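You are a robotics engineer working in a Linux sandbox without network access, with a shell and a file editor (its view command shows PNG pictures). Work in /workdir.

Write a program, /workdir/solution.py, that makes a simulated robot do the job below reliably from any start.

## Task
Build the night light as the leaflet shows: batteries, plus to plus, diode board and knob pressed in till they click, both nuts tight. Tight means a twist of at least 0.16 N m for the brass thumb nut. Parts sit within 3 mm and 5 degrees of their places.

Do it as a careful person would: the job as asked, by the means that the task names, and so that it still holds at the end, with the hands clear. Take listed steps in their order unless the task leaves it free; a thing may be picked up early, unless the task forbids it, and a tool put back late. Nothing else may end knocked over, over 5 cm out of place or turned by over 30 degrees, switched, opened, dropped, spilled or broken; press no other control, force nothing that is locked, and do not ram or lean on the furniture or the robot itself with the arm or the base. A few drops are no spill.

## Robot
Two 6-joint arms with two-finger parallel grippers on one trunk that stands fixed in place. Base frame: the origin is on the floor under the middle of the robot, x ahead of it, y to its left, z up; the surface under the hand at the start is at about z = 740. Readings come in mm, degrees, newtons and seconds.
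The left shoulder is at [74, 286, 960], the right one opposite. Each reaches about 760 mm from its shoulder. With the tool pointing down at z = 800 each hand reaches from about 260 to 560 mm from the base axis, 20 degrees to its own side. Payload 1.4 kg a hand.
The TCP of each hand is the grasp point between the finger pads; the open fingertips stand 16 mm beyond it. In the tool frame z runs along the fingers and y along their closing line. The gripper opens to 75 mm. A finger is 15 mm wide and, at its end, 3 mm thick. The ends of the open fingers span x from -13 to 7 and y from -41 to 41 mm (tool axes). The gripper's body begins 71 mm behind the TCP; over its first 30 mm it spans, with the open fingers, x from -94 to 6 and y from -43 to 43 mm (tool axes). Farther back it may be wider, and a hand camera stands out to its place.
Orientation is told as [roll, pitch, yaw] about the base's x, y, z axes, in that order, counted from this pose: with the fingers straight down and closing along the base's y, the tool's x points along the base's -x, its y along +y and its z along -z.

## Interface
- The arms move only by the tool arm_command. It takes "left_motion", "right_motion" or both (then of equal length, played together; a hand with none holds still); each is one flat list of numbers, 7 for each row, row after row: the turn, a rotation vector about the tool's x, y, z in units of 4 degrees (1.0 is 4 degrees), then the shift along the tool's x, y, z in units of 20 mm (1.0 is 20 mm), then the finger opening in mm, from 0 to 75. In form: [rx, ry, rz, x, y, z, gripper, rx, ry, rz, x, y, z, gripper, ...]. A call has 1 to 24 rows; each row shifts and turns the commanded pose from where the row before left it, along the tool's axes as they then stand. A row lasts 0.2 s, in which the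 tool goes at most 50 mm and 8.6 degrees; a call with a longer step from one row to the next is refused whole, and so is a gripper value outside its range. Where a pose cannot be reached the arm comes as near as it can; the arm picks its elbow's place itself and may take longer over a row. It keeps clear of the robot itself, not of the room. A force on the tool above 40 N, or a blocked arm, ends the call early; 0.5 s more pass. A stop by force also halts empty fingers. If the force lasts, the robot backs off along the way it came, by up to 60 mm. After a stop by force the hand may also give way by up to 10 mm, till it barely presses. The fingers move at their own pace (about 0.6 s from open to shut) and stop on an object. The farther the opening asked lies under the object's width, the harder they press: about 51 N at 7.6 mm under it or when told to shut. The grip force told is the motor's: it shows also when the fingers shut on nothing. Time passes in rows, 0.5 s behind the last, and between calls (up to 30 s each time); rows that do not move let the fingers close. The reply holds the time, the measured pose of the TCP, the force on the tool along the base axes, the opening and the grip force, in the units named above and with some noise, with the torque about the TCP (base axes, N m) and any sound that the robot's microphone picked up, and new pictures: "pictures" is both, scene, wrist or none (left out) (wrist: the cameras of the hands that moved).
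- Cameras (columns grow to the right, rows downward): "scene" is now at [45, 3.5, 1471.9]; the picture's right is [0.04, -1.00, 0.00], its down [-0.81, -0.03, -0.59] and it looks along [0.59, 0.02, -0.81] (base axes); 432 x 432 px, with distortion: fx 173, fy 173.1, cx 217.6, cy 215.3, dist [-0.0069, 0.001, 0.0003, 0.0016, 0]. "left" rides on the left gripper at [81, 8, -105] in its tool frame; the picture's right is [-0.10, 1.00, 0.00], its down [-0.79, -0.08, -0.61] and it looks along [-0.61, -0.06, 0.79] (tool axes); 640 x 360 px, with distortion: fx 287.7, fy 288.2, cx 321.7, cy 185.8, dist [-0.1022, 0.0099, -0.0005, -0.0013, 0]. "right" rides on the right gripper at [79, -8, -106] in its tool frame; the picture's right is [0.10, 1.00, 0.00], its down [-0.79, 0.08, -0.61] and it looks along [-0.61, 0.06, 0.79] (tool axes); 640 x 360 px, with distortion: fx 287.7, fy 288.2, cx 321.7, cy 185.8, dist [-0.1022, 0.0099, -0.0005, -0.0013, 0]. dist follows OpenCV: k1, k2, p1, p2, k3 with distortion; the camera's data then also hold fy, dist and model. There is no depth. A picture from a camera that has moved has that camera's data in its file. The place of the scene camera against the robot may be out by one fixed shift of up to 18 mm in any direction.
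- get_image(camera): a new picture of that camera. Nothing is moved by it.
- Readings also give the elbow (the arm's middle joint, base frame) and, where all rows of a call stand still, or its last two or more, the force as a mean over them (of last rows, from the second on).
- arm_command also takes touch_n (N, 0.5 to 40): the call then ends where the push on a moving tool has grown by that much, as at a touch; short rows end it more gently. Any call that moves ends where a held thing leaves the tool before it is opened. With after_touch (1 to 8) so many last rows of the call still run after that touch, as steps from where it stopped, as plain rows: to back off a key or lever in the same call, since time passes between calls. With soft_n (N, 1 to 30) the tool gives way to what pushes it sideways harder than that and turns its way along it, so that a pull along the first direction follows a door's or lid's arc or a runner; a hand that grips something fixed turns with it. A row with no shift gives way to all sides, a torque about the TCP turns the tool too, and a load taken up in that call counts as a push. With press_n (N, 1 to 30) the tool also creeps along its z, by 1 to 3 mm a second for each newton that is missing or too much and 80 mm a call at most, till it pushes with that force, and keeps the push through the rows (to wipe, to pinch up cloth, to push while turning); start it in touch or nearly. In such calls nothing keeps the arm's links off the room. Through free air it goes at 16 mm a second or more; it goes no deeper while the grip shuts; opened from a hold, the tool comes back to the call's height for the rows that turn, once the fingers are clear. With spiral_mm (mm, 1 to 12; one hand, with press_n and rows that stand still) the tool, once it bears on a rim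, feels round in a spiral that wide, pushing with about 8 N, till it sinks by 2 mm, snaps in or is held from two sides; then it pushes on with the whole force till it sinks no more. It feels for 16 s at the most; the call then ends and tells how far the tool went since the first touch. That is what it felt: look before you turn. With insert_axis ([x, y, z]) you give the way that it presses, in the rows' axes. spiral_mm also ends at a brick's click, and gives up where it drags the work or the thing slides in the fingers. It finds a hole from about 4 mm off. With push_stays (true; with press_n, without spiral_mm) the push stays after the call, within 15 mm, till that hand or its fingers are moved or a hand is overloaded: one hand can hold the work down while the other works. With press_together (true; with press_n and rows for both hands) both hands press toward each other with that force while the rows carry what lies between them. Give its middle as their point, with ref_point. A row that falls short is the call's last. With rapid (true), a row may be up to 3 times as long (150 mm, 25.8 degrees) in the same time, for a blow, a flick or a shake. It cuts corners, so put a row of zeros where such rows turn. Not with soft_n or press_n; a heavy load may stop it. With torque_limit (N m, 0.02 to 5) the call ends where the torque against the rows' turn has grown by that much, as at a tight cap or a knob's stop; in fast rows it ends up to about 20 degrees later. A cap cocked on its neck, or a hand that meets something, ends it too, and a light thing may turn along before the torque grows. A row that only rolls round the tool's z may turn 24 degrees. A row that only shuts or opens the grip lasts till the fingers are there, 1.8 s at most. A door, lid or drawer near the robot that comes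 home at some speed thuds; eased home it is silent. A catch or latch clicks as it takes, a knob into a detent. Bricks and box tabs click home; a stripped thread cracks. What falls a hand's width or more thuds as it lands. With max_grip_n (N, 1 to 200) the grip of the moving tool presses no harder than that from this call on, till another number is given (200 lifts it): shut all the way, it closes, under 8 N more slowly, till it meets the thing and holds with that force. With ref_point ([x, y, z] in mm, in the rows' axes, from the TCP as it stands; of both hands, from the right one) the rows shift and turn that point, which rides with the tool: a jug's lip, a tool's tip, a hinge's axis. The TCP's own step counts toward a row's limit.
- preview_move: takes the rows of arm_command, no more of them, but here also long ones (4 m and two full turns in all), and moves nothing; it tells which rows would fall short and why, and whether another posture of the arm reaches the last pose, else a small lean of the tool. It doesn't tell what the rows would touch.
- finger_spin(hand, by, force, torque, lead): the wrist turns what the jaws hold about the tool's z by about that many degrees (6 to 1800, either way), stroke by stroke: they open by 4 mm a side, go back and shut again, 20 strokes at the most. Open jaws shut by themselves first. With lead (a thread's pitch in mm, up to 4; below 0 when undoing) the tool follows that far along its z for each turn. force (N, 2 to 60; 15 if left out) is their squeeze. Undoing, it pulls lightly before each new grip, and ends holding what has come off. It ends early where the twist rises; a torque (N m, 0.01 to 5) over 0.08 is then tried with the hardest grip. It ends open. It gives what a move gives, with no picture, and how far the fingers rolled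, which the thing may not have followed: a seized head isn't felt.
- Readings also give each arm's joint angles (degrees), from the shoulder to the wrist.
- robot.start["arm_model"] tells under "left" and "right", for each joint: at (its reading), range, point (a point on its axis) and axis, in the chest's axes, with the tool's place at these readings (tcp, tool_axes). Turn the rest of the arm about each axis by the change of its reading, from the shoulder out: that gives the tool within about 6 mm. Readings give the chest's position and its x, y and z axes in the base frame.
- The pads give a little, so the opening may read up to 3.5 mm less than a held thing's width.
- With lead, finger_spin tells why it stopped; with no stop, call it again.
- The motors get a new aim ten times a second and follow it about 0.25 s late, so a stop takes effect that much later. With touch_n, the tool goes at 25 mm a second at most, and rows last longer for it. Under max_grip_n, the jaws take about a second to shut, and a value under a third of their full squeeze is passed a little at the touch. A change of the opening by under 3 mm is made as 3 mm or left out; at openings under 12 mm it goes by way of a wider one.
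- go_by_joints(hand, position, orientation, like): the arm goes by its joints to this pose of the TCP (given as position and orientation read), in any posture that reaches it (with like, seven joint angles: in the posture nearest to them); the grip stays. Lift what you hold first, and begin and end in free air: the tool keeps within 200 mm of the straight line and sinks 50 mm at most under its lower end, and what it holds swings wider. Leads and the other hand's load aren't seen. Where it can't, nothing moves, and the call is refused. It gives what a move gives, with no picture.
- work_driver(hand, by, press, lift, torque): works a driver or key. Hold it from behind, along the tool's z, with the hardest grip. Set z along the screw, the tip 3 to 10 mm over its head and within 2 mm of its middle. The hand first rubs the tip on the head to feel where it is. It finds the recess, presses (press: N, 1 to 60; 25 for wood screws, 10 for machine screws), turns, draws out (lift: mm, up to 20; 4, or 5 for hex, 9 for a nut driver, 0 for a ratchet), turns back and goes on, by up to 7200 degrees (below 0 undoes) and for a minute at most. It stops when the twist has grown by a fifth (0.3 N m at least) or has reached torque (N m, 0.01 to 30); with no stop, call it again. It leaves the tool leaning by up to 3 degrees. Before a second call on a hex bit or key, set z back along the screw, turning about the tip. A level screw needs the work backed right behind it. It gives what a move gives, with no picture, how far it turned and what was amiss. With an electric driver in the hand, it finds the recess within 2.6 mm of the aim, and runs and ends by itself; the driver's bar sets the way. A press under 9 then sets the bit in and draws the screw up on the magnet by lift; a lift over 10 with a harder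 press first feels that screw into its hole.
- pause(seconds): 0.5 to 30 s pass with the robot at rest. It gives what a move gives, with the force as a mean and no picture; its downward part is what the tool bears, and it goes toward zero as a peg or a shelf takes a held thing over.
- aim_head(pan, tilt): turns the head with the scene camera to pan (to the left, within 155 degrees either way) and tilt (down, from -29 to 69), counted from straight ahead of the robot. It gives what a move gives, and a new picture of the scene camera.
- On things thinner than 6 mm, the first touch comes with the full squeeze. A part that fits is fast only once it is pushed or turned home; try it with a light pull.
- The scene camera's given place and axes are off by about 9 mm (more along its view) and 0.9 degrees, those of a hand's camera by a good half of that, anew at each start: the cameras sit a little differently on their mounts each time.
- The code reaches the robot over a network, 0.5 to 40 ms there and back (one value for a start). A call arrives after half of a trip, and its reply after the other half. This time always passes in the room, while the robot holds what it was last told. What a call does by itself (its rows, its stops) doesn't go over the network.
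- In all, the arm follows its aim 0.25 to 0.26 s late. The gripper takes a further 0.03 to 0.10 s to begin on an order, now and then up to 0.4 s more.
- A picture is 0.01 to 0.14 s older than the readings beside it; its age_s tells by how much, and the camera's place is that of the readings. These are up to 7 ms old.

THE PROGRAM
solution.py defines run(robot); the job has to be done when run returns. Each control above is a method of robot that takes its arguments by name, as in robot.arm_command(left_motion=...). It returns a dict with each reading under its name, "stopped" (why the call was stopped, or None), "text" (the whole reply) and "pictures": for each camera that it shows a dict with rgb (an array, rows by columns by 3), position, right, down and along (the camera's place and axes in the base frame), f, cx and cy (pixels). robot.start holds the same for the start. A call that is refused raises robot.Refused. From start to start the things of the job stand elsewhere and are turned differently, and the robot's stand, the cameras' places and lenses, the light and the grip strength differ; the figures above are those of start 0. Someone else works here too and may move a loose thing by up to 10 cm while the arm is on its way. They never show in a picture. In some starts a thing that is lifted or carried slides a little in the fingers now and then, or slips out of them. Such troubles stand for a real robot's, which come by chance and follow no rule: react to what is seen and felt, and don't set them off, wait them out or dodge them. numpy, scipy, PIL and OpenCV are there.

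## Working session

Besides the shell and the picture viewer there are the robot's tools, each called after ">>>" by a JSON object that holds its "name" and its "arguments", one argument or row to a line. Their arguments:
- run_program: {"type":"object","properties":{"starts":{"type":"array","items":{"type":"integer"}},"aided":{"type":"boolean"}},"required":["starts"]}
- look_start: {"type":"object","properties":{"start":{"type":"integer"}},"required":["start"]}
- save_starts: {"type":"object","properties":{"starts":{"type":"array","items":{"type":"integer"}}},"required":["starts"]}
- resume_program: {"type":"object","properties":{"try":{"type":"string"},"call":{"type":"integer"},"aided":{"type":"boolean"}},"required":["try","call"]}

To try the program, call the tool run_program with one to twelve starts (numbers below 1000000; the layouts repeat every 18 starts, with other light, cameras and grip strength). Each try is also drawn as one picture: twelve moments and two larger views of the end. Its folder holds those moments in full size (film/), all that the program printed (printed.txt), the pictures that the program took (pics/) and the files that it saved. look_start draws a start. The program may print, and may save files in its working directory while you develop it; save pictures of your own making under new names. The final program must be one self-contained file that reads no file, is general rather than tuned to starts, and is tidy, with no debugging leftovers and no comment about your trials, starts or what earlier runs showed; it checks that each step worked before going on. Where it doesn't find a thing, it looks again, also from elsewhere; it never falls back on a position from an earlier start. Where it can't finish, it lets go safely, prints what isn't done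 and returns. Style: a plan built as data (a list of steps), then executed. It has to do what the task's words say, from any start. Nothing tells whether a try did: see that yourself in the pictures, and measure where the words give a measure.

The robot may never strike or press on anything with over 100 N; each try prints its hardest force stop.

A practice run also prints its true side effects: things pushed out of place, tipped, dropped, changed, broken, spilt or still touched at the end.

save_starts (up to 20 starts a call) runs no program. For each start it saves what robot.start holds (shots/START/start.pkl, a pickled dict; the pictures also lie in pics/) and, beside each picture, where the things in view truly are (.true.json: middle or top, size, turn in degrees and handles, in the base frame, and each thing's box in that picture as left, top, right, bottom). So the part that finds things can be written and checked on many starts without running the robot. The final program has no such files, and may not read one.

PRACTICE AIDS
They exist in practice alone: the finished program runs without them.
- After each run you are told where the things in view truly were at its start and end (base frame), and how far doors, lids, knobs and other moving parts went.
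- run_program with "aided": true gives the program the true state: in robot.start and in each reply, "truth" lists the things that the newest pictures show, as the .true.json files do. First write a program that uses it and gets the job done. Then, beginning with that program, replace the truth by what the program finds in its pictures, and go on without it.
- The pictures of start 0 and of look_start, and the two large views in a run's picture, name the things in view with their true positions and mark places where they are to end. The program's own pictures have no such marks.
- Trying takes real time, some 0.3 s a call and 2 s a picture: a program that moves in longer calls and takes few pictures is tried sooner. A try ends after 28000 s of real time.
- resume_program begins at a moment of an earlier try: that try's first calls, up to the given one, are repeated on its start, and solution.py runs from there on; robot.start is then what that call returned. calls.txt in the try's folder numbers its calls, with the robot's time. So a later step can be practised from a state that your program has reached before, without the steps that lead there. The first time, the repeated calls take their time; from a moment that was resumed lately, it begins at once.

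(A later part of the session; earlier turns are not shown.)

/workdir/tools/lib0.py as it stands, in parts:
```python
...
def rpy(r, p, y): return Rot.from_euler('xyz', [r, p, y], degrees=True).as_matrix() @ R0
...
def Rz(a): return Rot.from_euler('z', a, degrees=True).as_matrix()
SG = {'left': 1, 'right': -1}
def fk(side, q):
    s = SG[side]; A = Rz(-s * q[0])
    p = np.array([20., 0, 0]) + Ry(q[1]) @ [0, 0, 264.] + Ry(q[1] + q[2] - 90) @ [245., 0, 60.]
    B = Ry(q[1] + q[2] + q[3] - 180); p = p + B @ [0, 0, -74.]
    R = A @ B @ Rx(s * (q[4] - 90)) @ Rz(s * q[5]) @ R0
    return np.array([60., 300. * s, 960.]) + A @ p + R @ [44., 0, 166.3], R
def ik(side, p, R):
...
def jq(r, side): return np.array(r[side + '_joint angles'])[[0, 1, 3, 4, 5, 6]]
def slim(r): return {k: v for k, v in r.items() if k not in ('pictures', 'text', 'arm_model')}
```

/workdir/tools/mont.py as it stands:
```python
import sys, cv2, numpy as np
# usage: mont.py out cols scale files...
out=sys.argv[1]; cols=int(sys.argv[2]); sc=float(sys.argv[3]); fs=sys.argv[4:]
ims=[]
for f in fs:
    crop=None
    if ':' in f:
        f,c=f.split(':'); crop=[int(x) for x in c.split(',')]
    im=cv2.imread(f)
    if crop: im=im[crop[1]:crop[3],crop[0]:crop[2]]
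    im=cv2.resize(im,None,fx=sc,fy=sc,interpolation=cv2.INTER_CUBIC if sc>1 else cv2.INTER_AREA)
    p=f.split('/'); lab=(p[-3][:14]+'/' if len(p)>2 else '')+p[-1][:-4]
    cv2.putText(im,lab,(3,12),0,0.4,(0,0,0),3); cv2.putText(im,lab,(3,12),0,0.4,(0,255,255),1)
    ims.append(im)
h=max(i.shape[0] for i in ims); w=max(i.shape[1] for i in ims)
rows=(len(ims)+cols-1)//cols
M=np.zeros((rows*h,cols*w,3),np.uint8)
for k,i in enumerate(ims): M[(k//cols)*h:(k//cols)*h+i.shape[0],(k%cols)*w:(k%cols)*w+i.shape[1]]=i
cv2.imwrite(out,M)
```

```bash
cd /workdir; sed -n '20,50p' runs/004_start2/printed.txt | cut -c1-200| grep -v -E 'left_|chest|head' | head -20; python3 -c "import matplotlib; print(matplotlib.__version__)"; cat > tools/a1.py <<'EOF'
import sys; sys.path.insert(0,'tools')
from lib0 import *
np.set_printoptions(precision=2)
log=pickle.load(open(sys.argv[1],'rb'))
def rays(im,uv):
    K=np.array([[im['f'],0,im['cx']],[0,im['fy'],im['cy']],[0,0,1]])
    n=cv2.undistortPoints(uv.reshape(-1,1,2).astype(np.float64),K,im['dist']).reshape(-1,2)
    return n
ref=log[7*0+15][3]
g0=cv2.cvtColor(ref['rgb'],cv2.COLOR_RGB2GRAY)
for j in range(6):
    L=[l for l in log if l[0]==j]
    ref=L[15]; g0=cv2.cvtColor(ref[3]['rgb'],cv2.COLOR_RGB2GRAY)
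    m=np.zeros_like(g0); m[:150]=255
    pts=cv2.goodFeaturesToTrack(g0,150,0.02,6,mask=m).reshape(-1,2)
    n0=rays(ref[3],pts); C=np.array([ref[3][k] for k in ('right','down','along')]).T
    D=np.c_[n0,np.ones(len(n0))]@C.T; X=ref[3]['position']+D*((748-ref[3]['position'][2])/D[:,2])[:,None]
    qr=jq(ref[2],'right'); p,R=fk('right',qr); cp=R.T@(ref[3]['position']-p); cR=R.T@C
    out=[]
    for l in L:
        g=cv2.cvtColor(l[3]['rgb'],cv2.COLOR_RGB2GRAY)
        p1,st,er=cv2.calcOpticalFlowPyrLK(g0,g,pts,None,winSize=(15,15),maxLevel=4)
        n1=rays(ref[3],p1)
        def res(x):
            q=qr.copy(); q[j]+=x[0]; p,R=fk('right',q); Y=(X-p-R@cp)@(R@cR); return ((Y[:,:2]/Y[:,2:]-n1)[st[:,0]==1]).ravel()*288
        from scipy.optimize import least_squares
        s=least_squares(res,[l[1][j]-ref[1][j]],loss='cauchy',f_scale=.5)
        out.append((l[1][j]-ref[1][j],jq(l[2],'right')[j]-l[1][j],s.x[0]-(jq(l[2],'right')[j]-qr[j])))
    out=np.array(out)
    print('joint',j+1); print(' cmd',out[:,0].round(1).tolist()); print(' rd-cmd',out[:,1].round(1).tolist()); print(' true-rd',out[:,2].round(1).tolist())
EOF
python3 tools/a1.py runs/004_start2/log.pkl
```

```text
time_s: 2.5
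right_position: [389.4, -220.7, 922.5]
right_orientation: [0.5, 1.3, 2.9]
right_ft_force: [-3.0, -0.4, -1.5]
right_torque: [0.02, 0.06, -0.01]
right_opening: 74.9
right_grip_force: 0.0
right_joint angles: [12.0, 26.3, 0.0, 85.4, 69.5, 89.3, 9.1]
right_elbow: [194.1, -271.0, 1196.9]
[11.8 27.6 83.8 68.6 90.  11.8] [ 0.2 -1.3  1.6  0.9 -0.7 -2.7]
[ 0.2 -1.2  1.4  0.8 -0.7 -0.7] [390.6, -219.1, 923.0]
[ 0.2 -1.2  1.3  0.8 -0.7 -0.7] [390.9, -219.1, 923.1]
[ 0.1 -1.2  1.2  0.8 -0.7 -0.6] [391.2, -219.2, 923.0]
right cmd [ 399.4 -217.6  920. ] [0.  0.  0.4] err [-8.4 -0.4  3.3] [0.5 0.9 0.5] F [-3.1, -0.5, -0.4] None
right cmd [ 398.8 -215.3  920. ] [0.  0.  0.8] err [-7.8 -2.   3.2] [ 0.6  0.9 -0. ] F [-3.4, -0.8, -0.7] None
right cmd [ 398.3 -212.9  920. ] [0.  0.  1.2] err [-7.2 -4.1  3.3] [ 0.6  0.9 -0.3] F [-3.6, -1.7, -0.8] None
right cmd [ 397.6 -210.5  920. ] [0.  0.  1.6] err [-4.9 -2.3  4.6] [ 0.6  0.5 -0.1] F [-3.6, -0.6, -0.2] None
right cmd [ 397.  -208.2  920. ] [0. 0. 2.] err [-4.9 -2.1  4.4] [ 0.6  0.4 -0. ] F [-1.8, -0.4, -1.0] None
right cmd [ 396.4 -205.8  920. ] [0.  0.  2.4] err [-4.7 -2.4  4.2] [ 0.7  0.4 -0.1] F [-0.5, -0.8, 0.0] None
joint 1
 cmd [0.4, 0.8, 1.2, 1.6, 2.0, 2.4, 2.8, 3.2, 2.8, 2.4, 2.0, 1.6, 1.2, 0.8, 0.4, 0.0, -0.4, -0.8, -1.2, -1.6, -2.0, -2.4, -2.8, -3.2, -2.8, -2.4, -2.0, -1.6, -1.2, -0.8, -0.4, 0.0]
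 rd-cmd [0.0, -0.4, -0.7, -0.5, -0.4, -0.5, -0.8, -0.4, 0.0, 0.1, 0.5, 0.7, 0.5, 0.5, 0.4, 0.3, 0.4, 0.4, 0.5, 0.4, 0.5, 0.4, 0.5, 0.4, 0.0, -0.2, -0.5, -0.8, -0.7, -0.7, -0.8, -0.6]
 true-rd [0.0, 0.8, -0.2, -0.2, -0.2, -0.2, -0.1, -0.2, -0.2, 0.1, 0.1, 0.2, 0.1, 0.1, -0.0, 0.0, -0.1, -0.1, -0.2, -0.1, -0.2, -0.2, -0.3, -0.3, -0.3, -0.5, -0.6, -0.6, -0.6, -0.6, -0.6, -0.6]
joint 2
 cmd [0.4, 0.8, 1.2, 1.6, 2.0, 2.4, 2.8, 3.2, 2.8, 2.4, 2.0, 1.6, 1.2, 0.8, 0.4, 0.0, -0.4, -0.8, -1.2, -1.6, -2.0, -2.4, -2.8, -3.2, -2.8, -2.4, -2.0, -1.6, -1.2, -0.8, -0.4, 0.0]
 rd-cmd [-1.2, -1.6, -1.5, -1.4, -1.0, -1.4, -1.0, -1.3, -0.8, -0.4, 0.0, 0.3, 0.7, 1.1, 1.5, 1.8, 2.2, 2.3, 2.2, 2.4, 2.1, 2.2, 2.2, 2.3, 1.9, 1.5, 1.1, 0.7, 0.3, 0.0, -0.4, -0.8]
 true-rd [-0.2, -0.1, -0.1, -0.1, -0.1, -0.1, -0.1, -0.1, -0.1, -0.1, -0.1, -0.0, -0.1, -0.1, -0.1, 0.0, -0.0, 0.1, -0.1, -0.0, -0.2, -0.1, -0.0, -0.1, -0.1, -0.1, -0.1, -0.1, -0.1, -0.2, -0.2, -0.2]
joint 3
 cmd [0.4, 0.8, 1.2, 1.6, 2.0, 2.4, 2.8, 3.2, 2.8, 2.4, 2.0, 1.6, 1.2, 0.8, 0.4, 0.0, -0.4, -0.8, -1.2, -1.6, -2.0, -2.4, -2.8, -3.2, -2.8, -2.4, -2.0, -1.6, -1.2, -0.8, -0.4, 0.0]
 rd-cmd [-0.2, -0.6, -0.9, -0.7, -1.0, -0.6, -1.0, -0.7, -0.3, 0.1, 0.4, 0.8, 0.9, 1.0, 0.9, 1.0, 0.7, 0.5, 0.4, 0.6, 0.4, 0.7, 0.5, 0.2, -0.2, -0.5, -0.9, -1.3, -1.4, -1.5, -1.2, -1.5]
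 true-rd [-0.2, -0.2, -0.2, -0.1, -0.2, -0.2, -0.2, -0.1, -0.1, -0.1, -0.0, -0.0, -0.1, -0.1, -0.0, 0.0, -0.1, -0.0, 0.0, 0.0, -0.0, -0.0, 0.1, 0.0, 0.0, -0.1, -0.1, -0.1, -0.0, -0.0, -0.1, -0.0]
joint 4
 cmd [0.8, 1.6, 2.4, 3.2, 4.0, 4.8, 5.6, 6.4, 5.6, 4.8, 4.0, 3.2, 2.4, 1.6, 0.8, 0.0, -0.8, -1.6, -2.4, -3.2, -4.0, -4.8, -5.6, -6.4, -5.6, -4.8, -4.0, -3.2, -2.4, -1.6, -0.8, 0.0]
 rd-cmd [-0.3, -0.7, -0.6, -0.8, -0.9, -0.9, -1.0, -1.1, 0.0, 0.6, 1.2, 1.5, 1.5, 1.5, 1.2, 1.2, 1.3, 1.5, 1.0, 1.3, 1.7, 1.4, 1.8, 1.5, 0.6, -0.2, -1.0, -0.8, -1.2, -1.0, -0.8, -1.2]
 true-rd [-0.9, -1.0, -0.8, -0.7, -0.7, -0.6, -0.6, -0.6, -0.5, -0.3, -0.1, -0.2, -0.0, -0.1, 0.0, -0.0, 0.1, 0.1, 0.1, 0.1, 0.0, 0.1, 0.1, 0.1, 0.3, 0.1, 0.0, 0.0, 0.0, 0.1, 0.1, 0.2]
joint 5
 cmd [0.8, 1.6, 2.4, 3.2, 4.0, 4.8, 5.6, 6.4, 5.6, 4.8, 4.0, 3.2, 2.4, 1.6, 0.8, 0.0, -0.8, -1.6, -2.4, -3.2, -4.0, -4.8, -5.6, -6.4, -5.6, -4.8, -4.0, -3.2, -2.4, -1.6, -0.8, 0.0]
 rd-cmd [-1.2, -1.2, -1.5, -1.3, -1.3, -1.6, -1.4, -1.4, -0.5, 0.1, 0.8, 1.4, 1.4, 1.5, 1.4, 1.4, 1.5, 1.5, 1.5, 1.5, 1.3, 1.4, 1.5, 1.6, 0.8, 0.0, -0.7, -1.1, -1.5, -1.3, -1.3, -1.2]
 true-rd [-0.2, -0.3, -0.3, -0.4, -0.3, -0.4, -0.5, -0.4, -0.4, -0.1, -0.1, -0.0, -0.0, -0.1, -0.0, -0.0, -0.0, -0.0, 0.0, 0.0, 0.1, 0.1, 0.1, 0.1, 0.0, 0.0, -0.1, -0.3, -0.2, -0.4, -0.4, -0.4]
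joint 6
 cmd [0.8, 1.6, 2.4, 3.2, 4.0, 4.8, 5.6, 6.4, 5.6, 4.8, 4.0, 3.2, 2.4, 1.6, 0.8, 0.0, -0.8, -1.6, -2.4, -3.2, -4.0, -4.8, -5.6, -6.4, -5.6, -4.8, -4.0, -3.2, -2.4, -1.6, -0.8, 0.0]
 rd-cmd [-0.8, -1.1, -1.0, -0.8, -0.8, -0.8, -1.1, -0.9, 0.0, 0.6, 0.7, 0.7, 0.7, 0.7, 0.9, 1.0, 1.0, 1.0, 1.0, 0.9, 0.9, 0.9, 0.9, 1.0, 0.1, -0.6, -1.0, -0.8, -0.8, -1.1, -0.8, -0.7]
 true-rd [-0.0, -0.0, -0.1, -0.2, -0.1, -0.2, -0.1, -0.2, -0.2, -0.0, -0.0, -0.1, -0.0, -0.0, -0.1, 0.0, -0.0, 0.0, 0.0, -0.0, 0.0, -0.0, 0.1, -0.1, -0.1, -0.2, -0.2, -0.2, -0.2, -0.2, -0.3, -0.3]Traceback (most recent call last):
  File "<string>", line 1, in <module>
    import matplotlib; print(matplotlib.__version__)
    ^^^^^^^^^^^^^^^^^
ModuleNotFoundError: No module named 'matplotlib'
```

```bash
cd /workdir
cat tools/lib0.py > solution.py; cat >> solution.py <<'EOF'
def run(robot):
    log = []
    def view(side, target, rp, dist, name, up=40):
        R = rpy(*rp); pic = robot.start['pictures'][side]
        Rs = rpy(*robot.start[side + '_orientation']); cp = Rs.T @ (pic['position'] - robot.start[side + '_position'])
        d = Rs.T @ (pic['along'] - pic['down'] * up / 288.); d /= np.linalg.norm(d)
        p = np.array(target) - R @ (cp + d * dist)
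        q = ik(side, p, R)
        try:
            r = robot.go_by_joints(hand=side, position=[float(x) for x in p], orientation=list(rp))
        except robot.Refused as e:
            print(name, p, q, str(e)[:100]); return
        r = robot.pause(seconds=1)
        im = robot.get_image(camera=side)
        log.append((name, side, slim(r), im['pictures'][side], im.get('truth')))
    robot.go_by_joints(hand='right', position=[330, -350, 1000], orientation=[0, 0, 0])
    B = np.array([307, 125, 765.]); e = np.array([np.cos(np.radians(-167)), np.sin(np.radians(-167)), 0])
    view('left', B, (0, 0, -77), 260, 'base')
    view('left', B, (0, 35, -77), 230, 'base')
    for u in (-65, 40):
        view('left', B + u * e, (0, 30, -77), 175, 'base')
        view('left', B + u * e, (0, 0, -77), 165, 'base')
        view('left', B + u * e, (0, -20, -77), 175, 'base')
    view('left', B - 65 * e, (0, 0, 13), 170, 'base')
    view('left', B - 65 * e, (0, -15, 13), 170, 'base')
    view('left', B - 65 * e, (0, 0, -150), 170, 'base')
    view('left', B, (0, 0, -77), 300, 'base')
    view('left', [234, 441, 766], (0, 30, 0), 220, 'wal')
    view('left', [341, 408, 766], (0, 25, -15), 220, 'top')
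    view('left', [437, 393, 766], (0, 20, -15), 220, 'white')
    view('left', [400, 393, 766], (0, -15, -15), 230, 'white')
    robot.go_by_joints(hand='left', position=[330, 350, 1000], orientation=[0, 0, 0])
    view('right', [260, -200, 750], (0, 30, 0), 190, 'bat')
    view('right', [277, -399, 750], (0, 30, 0), 190, 'diode')
    view('right', [277, -399, 750], (0, 0, 0), 170, 'diode')
    view('right', [197, -262, 750], (0, 20, 0), 170, 'nut')
    view('right', [245, -227, 750], (0, 0, 0), 170, 'knob')
    view('right', [410, -240, 800], (0, 0, 0), 280, 'panes')
    view('right', [410, -240, 800], (0, -30, 0), 320, 'panes')
    pickle.dump(log, open('log.pkl', 'wb'))
EOF
```

```text
(no output)
```

>>> {"name": "run_program", "arguments": {
  "starts": [8],
  "aided": true
}}

```text
start 8: the program ran to its end; ended at 56 s after 65 calls; force stops 0; side effects: none; picture: runs/005_start8/film.png
truly, at the start (base frame, mm): night light base middle [307.0, 125.0, 769.0], turned -167.0 degrees; walnut frame middle [234.0, 441.0, 761.0], turned 79.0 degrees; white acrylic frame middle [437.0, 393.0, 761.0], turned -104.0 degrees; slotted top plate middle [341.0, 408.0, 761.0], turned 73.0 degrees; orange acrylic pane middle [373.0, -179.0, 775.0], turned -90.0 degrees; green acrylic pane middle [448.0, -307.0, 793.0], turned -90.0 degrees; blue acrylic pane middle [448.0, -179.0, 810.0], turned -90.0 degrees; diode board middle [277.0, -399.0, 748.0], turned -2.0 degrees; dimmer knob middle [245.0, -227.0, 753.0], turned -84.0 degrees; blue battery middle [325.0, -74.0, 747.0], turned -176.0 degrees; blue battery middle [237.0, -171.0, 753.0], turned -68.0 degrees; brass thumb nut middle [197.0, -262.0, 747.0], turned -99.0 degrees; pane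 parts board middle [353.0, -245.0, 750.0], turned -90.0 degrees; frame parts board middle [349.0, 415.0, 748.0], turned -104.0 degrees; night light leaflet middle [628.0, -1.0, 873.0], turned -87.0 degrees
truly, at the end (base frame, mm): night light base middle [315.0, 164.0, 769.0], turned -158.0 degrees; walnut frame middle [234.0, 441.0, 761.0], turned 79.0 degrees; white acrylic frame middle [437.0, 393.0, 761.0], turned -104.0 degrees; slotted top plate middle [341.0, 408.0, 761.0], turned 73.0 degrees; orange acrylic pane middle [373.0, -179.0, 775.0], turned -90.0 degrees; green acrylic pane middle [448.0, -307.0, 793.0], turned -90.0 degrees; blue acrylic pane middle [450.0, -178.0, 810.0], turned -90.0 degrees; diode board middle [277.0, -399.0, 748.0], turned -2.0 degrees; dimmer knob middle [245.0, -227.0, 753.0], turned -83.0 degrees; blue battery middle [325.0, -74.0, 747.0], turned -176.0 degrees; blue battery middle [237.0, -171.0, 753.0], turned -68.0 degrees; brass thumb nut middle [197.0, -262.0, 747.0], turned -99.0 degrees; brass thumb nut middle [514.0, -298.0, 747.0], turned -21.0 degrees; pane parts board middle [353.0, -245.0, 750.0], turned -90.0 degrees; frame parts board middle [349.0, 415.0, 748.0], turned -104.0 degrees; night light leaflet middle [628.0, -1.0, 873.0], turned -87.0 degrees
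base [315.2 101.7 860.6] [ 48.9  53.9  68.7  89.2 105.7 -23.6] it found no way there; nothing moved
white [438.2 395.  854.8] [ -8.4  60.8  48.1  89.6  97.8 -22.1] it found no way there; nothing moved
panes [ 255.4 -247.7  908.2] [ 19.2 -33.3 146.5  38.2  99.5  16.8] it found no way there; nothing moved
```

```bash
cd /workdir; python3 tools/mont.py view/a.png 3 0.8 $(ls runs/005_start8/pics/*left.png | tail -n +2); ls runs/005_start8/pics/*.png | xargs -n1 basename | tr '\n' ' '
```

```text
000_left.png 000_right.png 000_scene.png 004_left.png 009_left.png 012_left.png 016_left.png 019_left.png 023_left.png 026_left.png 030_left.png 033_left.png 037_left.png 040_left.png 044_left.png 047_left.png 052_left.png 057_right.png 060_right.png 064_right.png 067_right.png 071_right.png 074_right.png 
```

View /workdir/view/a.png

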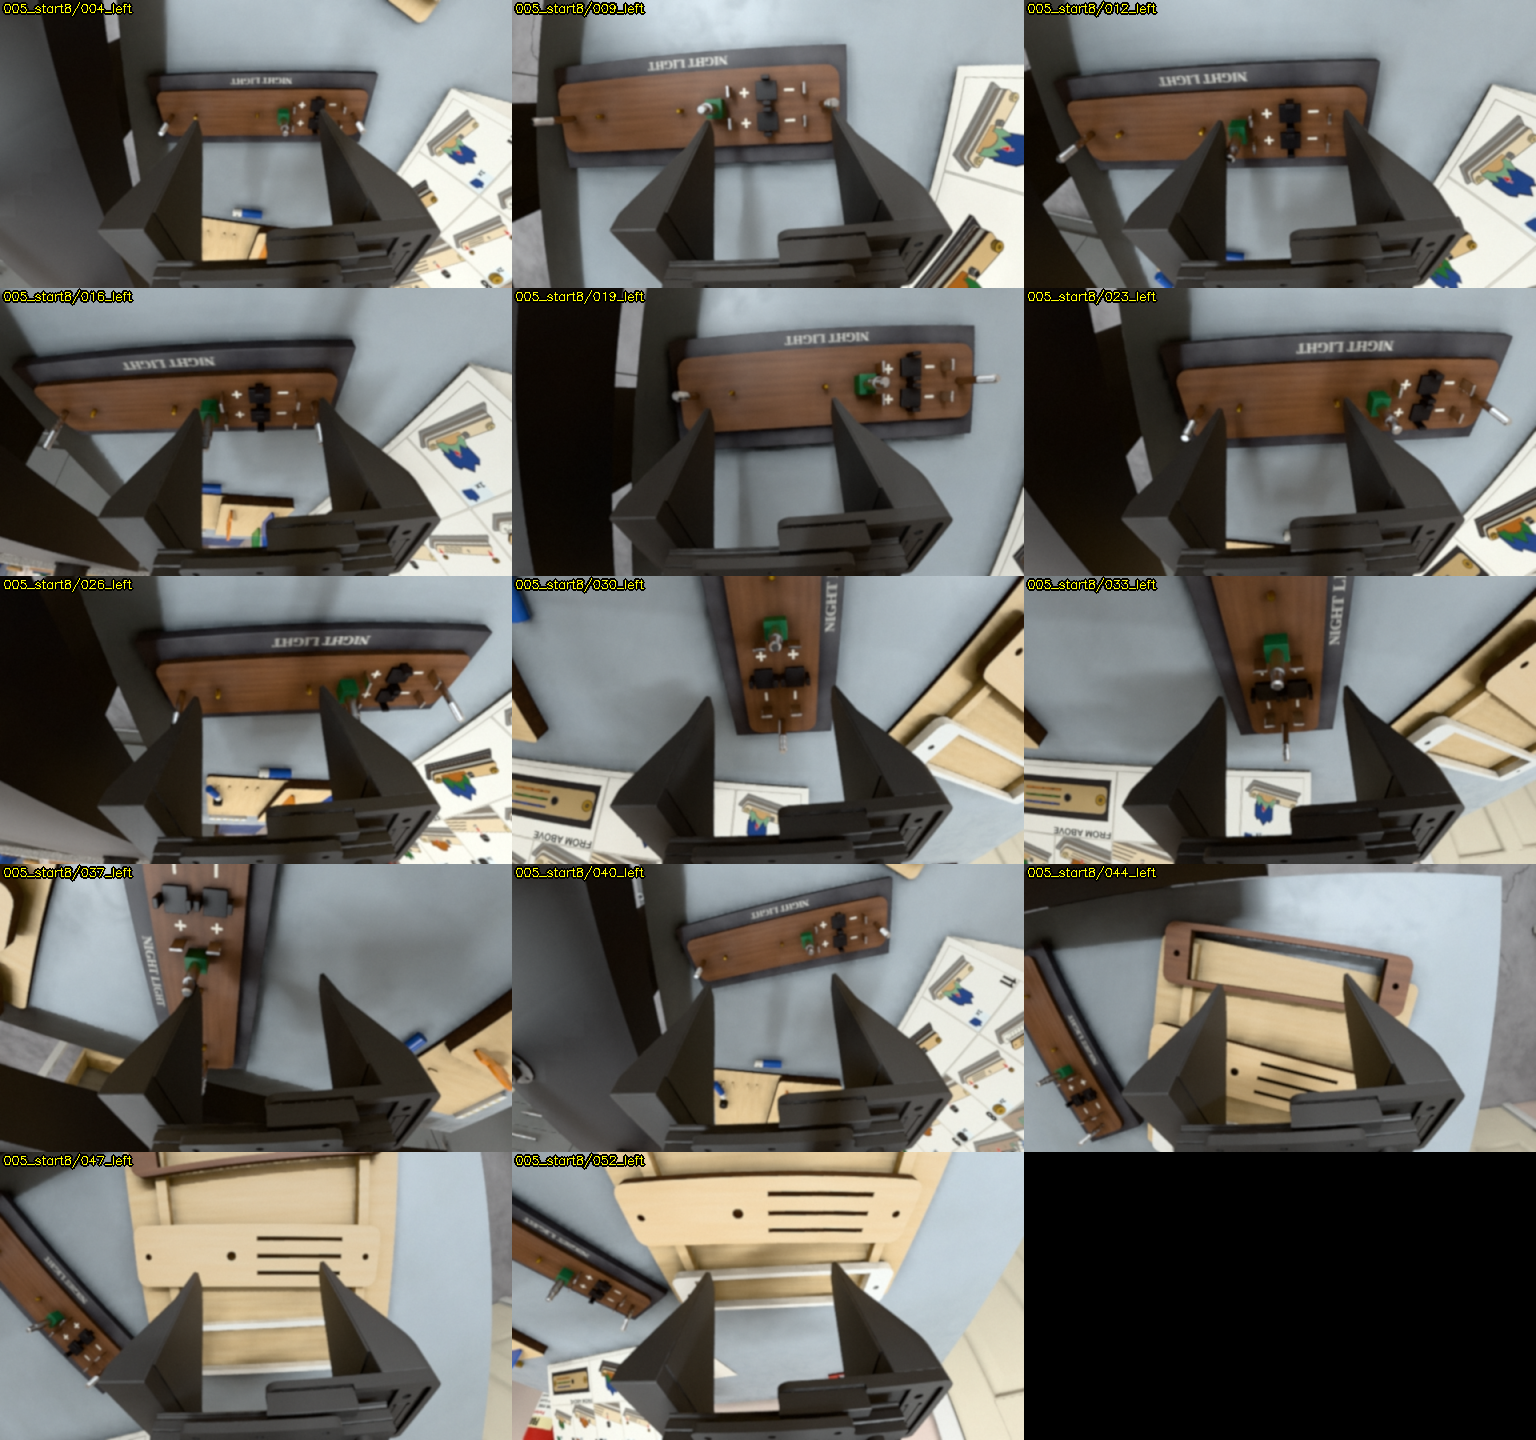

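```bash
cd /workdir; P=runs/005_start8/pics; python3 tools/mont.py view/a.png 2 3 $P/009_left.png:190,50,440,220 $P/016_left.png:190,60,440,230 $P/030_left.png:200,50,450,220 $P/037_left.png:130,0,380,170; python3 tools/mont.py view/b.png 2 1 $(ls $P/*right.png | tail -n +2)
```

```text
(no output)
```

View /workdir/view/a.png

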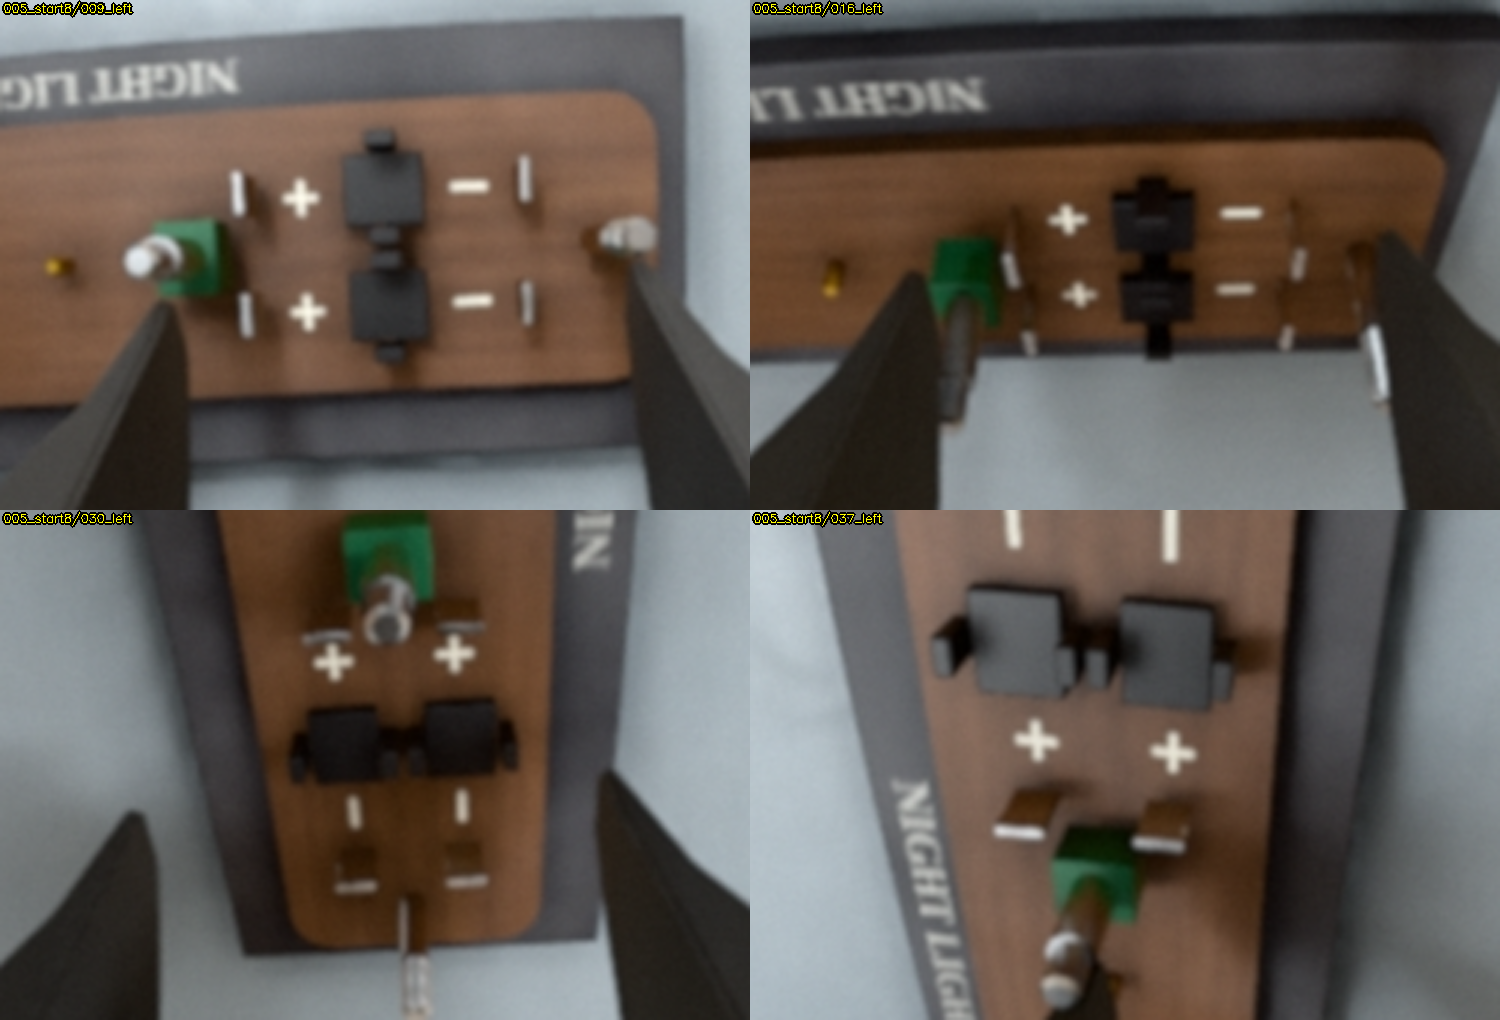

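View /workdir/view/b.png

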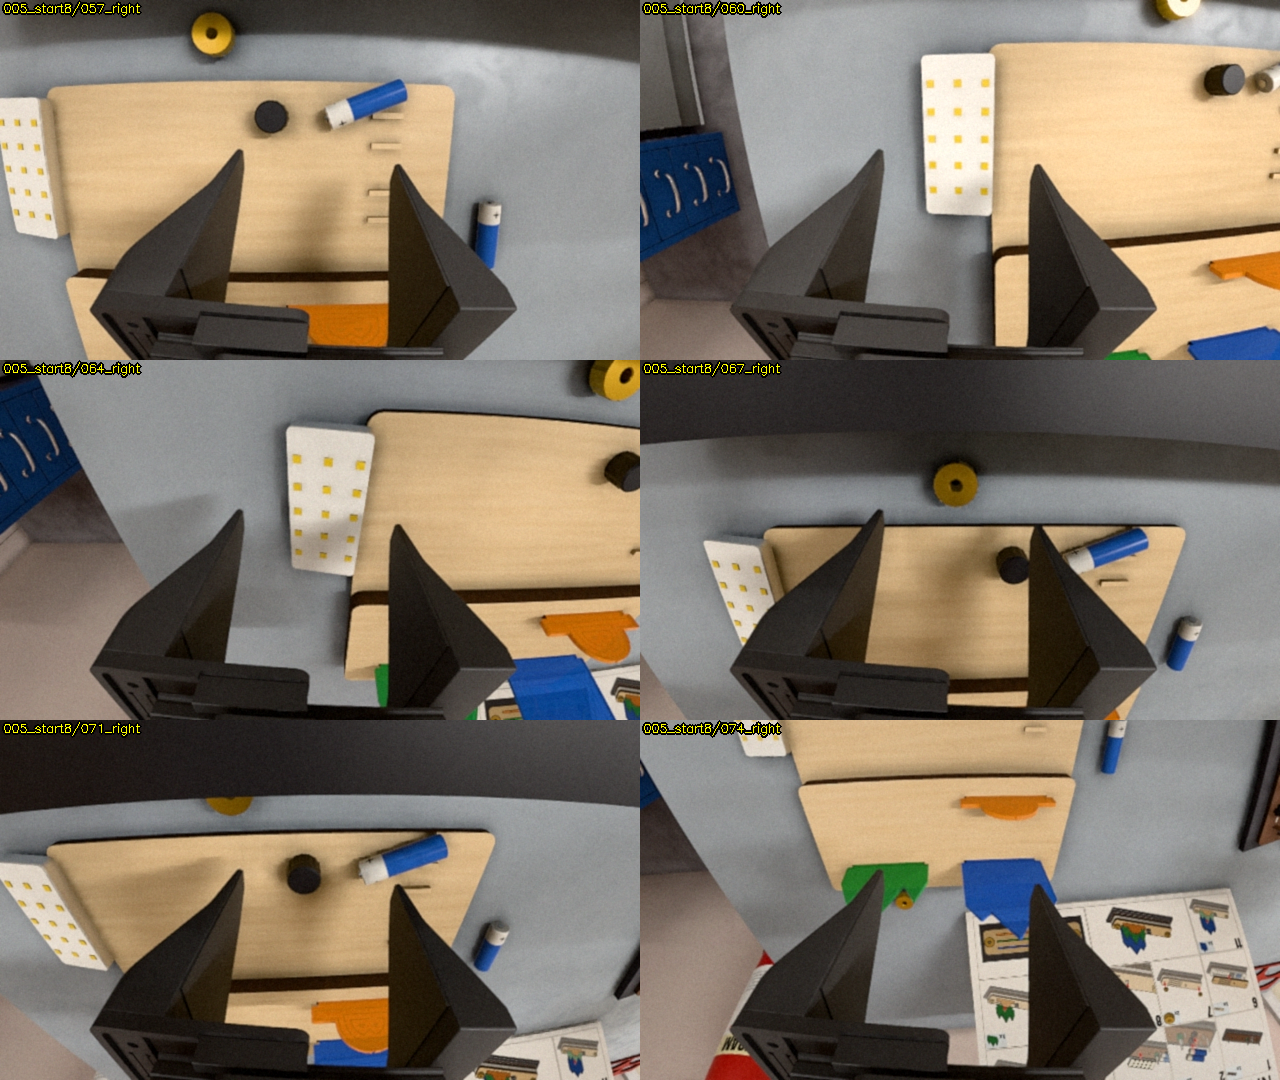

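```bash
cd /workdir; cat >> tools/lib0.py <<'EOF'
LO = np.array([-148, -20, 8, -85, 5, -115.]); HI = np.array([173, 115, 170, 85, 175, 115.])
class JArm:
    def __init__(s, robot, side, p, o):
        s.robot, s.side = robot, side
        s.r = robot.go_by_joints(hand=side, position=[float(x) for x in p], orientation=[float(x) for x in o])
        s.q = ik(side, p, rpy(*o)); s.g = 75.
        pic = robot.start['pictures'][side]; Rs = rpy(*robot.start[side + '_orientation'])
        s.cp = Rs.T @ (pic['position'] - robot.start[side + '_position']); s.cR = Rs.T @ np.array([pic[k] for k in ('right', 'down', 'along')]).T
    def rows(s, qs, g=None):
        out = []; p0, R0_ = fk(s.side, s.q); g = s.g if g is None else g
        for q in qs:
            p1, R1 = fk(s.side, q)
            out.append(list(np.degrees(Rot.from_matrix(R0_.T @ R1).as_rotvec()) / 4) + list(R0_.T @ (p1 - p0) / 20) + [g]); p0, R0_ = p1, R1
        s.q = np.array(qs[-1]); s.g = g
        return out
    def play(s, qs, g=None, **kw):
        rows = s.rows(qs, g)
        for i in range(0, len(rows), 24):
            s.r = s.robot.arm_command(**{s.side + '_motion': [float(x) for row in rows[i:i + 24] for x in row]}, **kw)
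        return s.r
    def path(s, q, step=35., turn=7.):
        n = 1
        while True:
            qs = [s.q + (q - s.q) * k / n for k in range(n + 1)]; P = [fk(s.side, x) for x in qs]
            if all(np.linalg.norm(a[0] - b[0]) < step and np.degrees(Rot.from_matrix(a[1].T @ b[1]).magnitude()) < turn for a, b in zip(P, P[1:])): return qs[1:], P
            n += 1
    def goq(s, q, g=None, hold=0, step=35., turn=7., **kw):
        return s.play(s.path(np.array(q), step, turn)[0] + [np.array(q)] * hold, g, **kw)
    def go(s, p, R, **kw): return s.goq(ik(s.side, p, R), **kw)
EOF
cat tools/lib0.py > solution.py; cat >> solution.py <<'EOF'
def run(robot):
    log = []; rng = np.random.default_rng(1)
    tr = {t['name']: t for t in robot.start['truth']}
    B = np.array(tr['night light base']['centre'])
    A = {s: JArm(robot, s, [300, 380 * SG[s], 980], [0, 0, 0]) for s in SG}
    for side, a in A.items():
        home = a.q.copy(); n = 0
        for it in range(100000):
            R = rpy(rng.uniform(-30, 30), rng.uniform(-30, 30), 0); R = Rz(rng.uniform(-180, 180)) @ R
            d = a.cR @ np.array([rng.uniform(-.3, .3), rng.uniform(-.35, -.15), 1]); d /= np.linalg.norm(d)
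            p = B + [rng.uniform(-20, 20), rng.uniform(-20, 20), -15] - R @ (a.cp + d * rng.uniform(190, 360))
            q = ik(side, p, R)
            if q is None or (q < LO).any() or (q > HI).any() or abs(q[4] - 90) > 40 or q[1] < 5: continue
            qs, P = a.path(q)
            pts = np.array([x + Rr @ v for x, Rr in P for v in ([0, 0, 16], a.cp + [20, 0, 20], [-94, 0, -71])])
            if pts[:, 2].min() < 850 or pts[:, 0].max() > B[0] + 170 or pts[:, 0].min() < 190 or (pts[pts[:, 1] < B[1] - 150, 2] < 910).any(): continue
            if len(qs) > 22: continue
            r = a.goq(q, hold=3)
            if r['stopped']: print(r['stopped']); break
            im = robot.get_image(camera=side)
            log.append((side, q, slim(r), im['pictures'][side])); n += 1
            if n == 40: break
        a.goq(home)
    pickle.dump((log, tr), open('log.pkl', 'wb'))
EOF
```

```text
(no output)
```

>>> {"name": "run_program", "arguments": {
  "starts": [2,17,12],
  "aided": true
}}

```text
start 2: the program ran to its end; ended at 267 s after 167 calls; force stops 0; side effects: none; picture: runs/006_start2/film.png
truly, at the start (base frame, mm): night light base middle [347.0, 91.0, 769.0], turned -137.0 degrees; walnut frame middle [213.0, 494.0, 755.0], turned -83.0 degrees; white acrylic frame middle [435.0, 442.0, 758.0], turned -72.0 degrees; slotted top plate middle [327.0, 400.0, 761.0], turned -89.0 degrees; orange acrylic pane middle [373.0, -179.0, 775.0], turned -90.0 degrees; green acrylic pane middle [448.0, -307.0, 793.0], turned -90.0 degrees; blue acrylic pane middle [448.0, -179.0, 810.0], turned -90.0 degrees; diode board middle [218.0, -297.0, 750.0], turned -7.0 degrees; dimmer knob middle [218.0, -151.0, 751.0], turned -57.0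 degrees; blue battery middle [244.0, -203.0, 753.0], turned 160.0 degrees; blue battery middle [273.0, -70.0, 747.0], turned 2.0 degrees; brass thumb nut middle [514.0, -279.0, 747.0], turned 73.0 degrees; brass thumb nut middle [331.0, -281.0, 753.0], turned -62.0 degrees; pane parts board middle [353.0, -245.0, 750.0], turned -90.0 degrees; frame parts board middle [327.0, 400.0, 748.0], turned -89.0 degrees; night light leaflet middle [659.0, 34.0, 873.0], turned -92.0 degrees
truly, at the end (base frame, mm): night light base middle [347.0, 91.0, 769.0], turned -137.0 degrees; walnut frame middle [213.0, 494.0, 755.0], turned -83.0 degrees; white acrylic frame middle [435.0, 442.0, 758.0], turned -72.0 degrees; slotted top plate middle [327.0, 400.0, 761.0], turned -89.0 degrees; orange acrylic pane middle [373.0, -179.0, 775.0], turned -90.0 degrees; green acrylic pane middle [448.0, -307.0, 793.0], turned -90.0 degrees; blue acrylic pane middle [448.0, -179.0, 810.0], turned -90.0 degrees; diode board middle [218.0, -297.0, 750.0], turned -7.0 degrees; dimmer knob middle [218.0, -151.0, 751.0], turned -57.0 degrees; blue battery middle [244.0, -203.0, 753.0], turned 160.0 degrees; blue battery middle [273.0, -70.0, 747.0], turned 2.0 degrees; brass thumb nut middle [514.0, -279.0, 747.0], turned 73.0 degrees; brass thumb nut middle [331.0, -281.0, 753.0], turned -62.0 degrees; frame parts board middle [327.0, 400.0, 748.0], turned -89.0 degrees; pane parts board middle [353.0, -245.0, 750.0], turned -90.0 degrees

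start 17: the program ran to its end; ended at 289 s after 168 calls; force stops 0; side effects: none; picture: runs/006_start17/film.png
truly, at the start (base frame, mm): night light base middle [366.0, -11.0, 769.0], turned 167.0 degrees; walnut frame middle [306.0, 451.0, 755.0], turned -86.0 degrees; white acrylic frame middle [503.0, 332.0, 761.0], turned -97.0 degrees; slotted top plate middle [414.0, 343.0, 761.0], turned -97.0 degrees; orange acrylic pane middle [432.0, -261.0, 775.0], turned -87.0 degrees; green acrylic pane middle [514.0, -385.0, 793.0], turned -87.0 degrees; blue acrylic pane middle [507.0, -257.0, 810.0], turned -87.0 degrees; diode board middle [329.0, -362.0, 751.0], turned 81.0 degrees; dimmer knob middle [336.0, -151.0, 747.0], turned -100.0 degrees; blue battery middle [399.0, -223.0, 753.0], turned 101.0 degrees; blue battery middle [269.0, -157.0, 747.0], turned -148.0 degrees; brass thumb nut middle [233.0, -311.0, 747.0], turned 168.0 degrees; brass thumb nut middle [244.0, -435.0, 747.0], turned 56.0 degrees; pane parts board middle [416.0, -328.0, 750.0], turned -87.0 degrees; frame parts board middle [414.0, 343.0, 748.0], turned -97.0 degrees
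truly, at the end (base frame, mm): night light base middle [366.0, -11.0, 769.0], turned 167.0 degrees; walnut frame middle [306.0, 451.0, 755.0], turned -86.0 degrees; white acrylic frame middle [503.0, 332.0, 761.0], turned -97.0 degrees; slotted top plate middle [414.0, 343.0, 761.0], turned -97.0 degrees; orange acrylic pane middle [432.0, -261.0, 775.0], turned -87.0 degrees; green acrylic pane middle [514.0, -385.0, 793.0], turned -87.0 degrees; blue acrylic pane middle [507.0, -257.0, 810.0], turned -87.0 degrees; diode board middle [329.0, -362.0, 751.0], turned 81.0 degrees; dimmer knob middle [336.0, -151.0, 747.0], turned -100.0 degrees; blue battery middle [399.0, -223.0, 753.0], turned 101.0 degrees; blue battery middle [269.0, -157.0, 747.0], turned -148.0 degrees; brass thumb nut middle [233.0, -311.0, 747.0], turned 168.0 degrees; brass thumb nut middle [244.0, -435.0, 747.0], turned 56.0 degrees; frame parts board middle [414.0, 343.0, 748.0], turned -97.0 degrees; pane parts board middle [416.0, -328.0, 750.0], turned -87.0 degrees

start 12: the program ran to its end; ended at 265 s after 166 calls; force stops 0; side effects: none; picture: runs/006_start12/film.png
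truly, at the start (base frame, mm): night light base middle [349.0, 76.0, 769.0], turned 172.0 degrees; walnut frame middle [288.0, 472.0, 756.0], turned -68.0 degrees; white acrylic frame middle [503.0, 440.0, 761.0], turned -89.0 degrees; slotted top plate middle [413.0, 421.0, 761.0], turned -85.0 degrees; orange acrylic pane middle [423.0, -129.0, 775.0], turned -90.0 degrees; green acrylic pane middle [498.0, -257.0, 793.0], turned -90.0 degrees; blue acrylic pane middle [498.0, -129.0, 810.0], turned -90.0 degrees; diode board middle [303.0, -334.0, 750.0], turned -113.0 degrees; dimmer knob middle [387.0, -115.0, 753.0], turned 19.0 degrees; blue battery middle [353.0, -105.0, 753.0], turned -90.0 degrees; blue battery middle [297.0, -49.0, 751.0], turned 89.0 degrees; brass thumb nut middle [234.0, -216.0, 747.0], turned -68.0 degrees; pane parts board middle [403.0, -195.0, 750.0], turned -90.0 degrees; night light leaflet middle [663.0, 45.0, 873.0], turned -86.0 degrees; frame parts board middle [413.0, 421.0, 748.0], turned -85.0 degrees
truly, at the end (base frame, mm): night light base middle [349.0, 76.0, 769.0], turned 172.0 degrees; walnut frame middle [288.0, 472.0, 756.0], turned -68.0 degrees; white acrylic frame middle [503.0, 440.0, 761.0], turned -89.0 degrees; slotted top plate middle [413.0, 421.0, 761.0], turned -85.0 degrees; orange acrylic pane middle [423.0, -129.0, 775.0], turned -90.0 degrees; green acrylic pane middle [498.0, -257.0, 793.0], turned -90.0 degrees; blue acrylic pane middle [498.0, -129.0, 810.0], turned -90.0 degrees; diode board middle [303.0, -334.0, 750.0], turned -113.0 degrees; dimmer knob middle [387.0, -115.0, 753.0], turned 19.0 degrees; blue battery middle [353.0, -105.0, 753.0], turned -90.0 degrees; blue battery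 middle [297.0, -49.0, 751.0], turned 89.0 degrees; brass thumb nut middle [546.0, -315.0, 747.0], turned -101.0 degrees; brass thumb nut middle [234.0, -216.0, 747.0], turned -68.0 degrees; frame parts board middle [413.0, 421.0, 748.0], turned -85.0 degrees; pane parts board middle [403.0, -195.0, 750.0], turned -90.0 degrees
```

```bash
cd /workdir; ls runs
```

```text
002_start1
003_start2
004_start2
005_start8
006_start12
006_start17
006_start2
```

```bash
cd /workdir; cat > tools/vis0.py <<'EOF'
import sys; sys.path.insert(0,'/workdir/tools')
from lib0 import *
from scipy.optimize import least_squares
def T(R=np.eye(3), p=(0,0,0)):
    M=np.eye(4); M[:3,:3]=R; M[:3,3]=p; return M
def inv(M): return T(M[:3,:3].T, -M[:3,:3].T@M[:3,3])
def ap(M,X): return np.asarray(X,float)@M[:3,:3].T+M[:3,3]
def ex(x): return T(Rot.from_rotvec(np.radians(x[3:6])).as_matrix(), x[:3])
def lg(M): return np.r_[M[:3,3], np.degrees(Rot.from_matrix(M[:3,:3]).as_rotvec())]
def camT(im):
    U,_,V=np.linalg.svd(np.array([im[k] for k in ('right','down','along')]).T); return T(U@V, im['position'])
def proj(im,X):
    x=X[...,0]/X[...,2]; y=X[...,1]/X[...,2]; k1,k2,p1,p2,k3=im['dist']; r=x*x+y*y; d=1+r*(k1+r*(k2+r*k3))
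    return np.stack([im['f']*(x*d+2*p1*x*y+p2*(r+2*x*x))+im['cx'], im['fy']*(y*d+p1*(r+2*y*y)+2*p2*x*y)+im['cy']],-1)
def rays(im,uv):
    K=np.array([[im['f'],0,im['cx']],[0,im['fy'],im['cy']],[0,0,1]])
    n=cv2.undistortPointsIter(np.array(uv,float).reshape(-1,1,2),K,np.array(im['dist']),None,None,(3,30,1e-7)).reshape(-1,2)
    return np.c_[n,np.ones(len(n))]
def rect(im,Tco,z,xr,yr,s):
    xs=np.arange(xr[0],xr[1],1/s); ys=np.arange(yr[1],yr[0],-1/s); X,Y=np.meshgrid(xs,ys)
    uv=proj(im,ap(Tco,np.stack([X,Y,np.full_like(X,z)],-1))).astype(np.float32)
    return cv2.remap(im['rgb'],uv[...,0],uv[...,1],cv2.INTER_CUBIC)
def save(fn,rgb): cv2.imwrite(fn,np.ascontiguousarray(rgb[...,::-1]))
def grid(ims,cols):
    h=max(i.shape[0] for i in ims); w=max(i.shape[1] for i in ims); M=np.zeros(((len(ims)+cols-1)//cols*h,cols*w,3),np.uint8)
    for k,i in enumerate(ims): M[(k//cols)*h:(k//cols)*h+i.shape[0],(k%cols)*w:(k%cols)*w+i.shape[1]]=i
    return M
EOF
cat > /tmp/a.py <<'EOF'
from vis0 import *
ims=[]
for run in ('2','17','12'):
    log,tr=pickle.load(open(f'runs/006_start{run}/log.pkl','rb')); b=tr['night light base']
    B=T(Rz(b['yaw']),[*b['centre'][:2],740])
    for k in (0,5,12,45,52,60):
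        side,q,r,im=log[k]; o=rect(im,inv(camT(im))@B,12,(-160,160),(-80,80),1.5)
        cv2.rectangle(o,(int(35*1.5),int(35*1.5)),(int(285*1.5),int(125*1.5)),(255,0,0),1); ims.append(o)
save('view/a.png',grid(ims,3))
EOF
PYTHONPATH=tools python3 /tmp/a.py
```

```text
Traceback (most recent call last):
  File "/tmp/a.py", line 1, in <module>
    from vis0 import *
  File "/workdir/tools/vis0.py", line 2, in <module>
    from lib0 import *
  File "/workdir/tools/lib0.py", line 1, in <module>
    import numpy as np, cv2, pickle, time
ModuleNotFoundError: No module named 'cv2'
```

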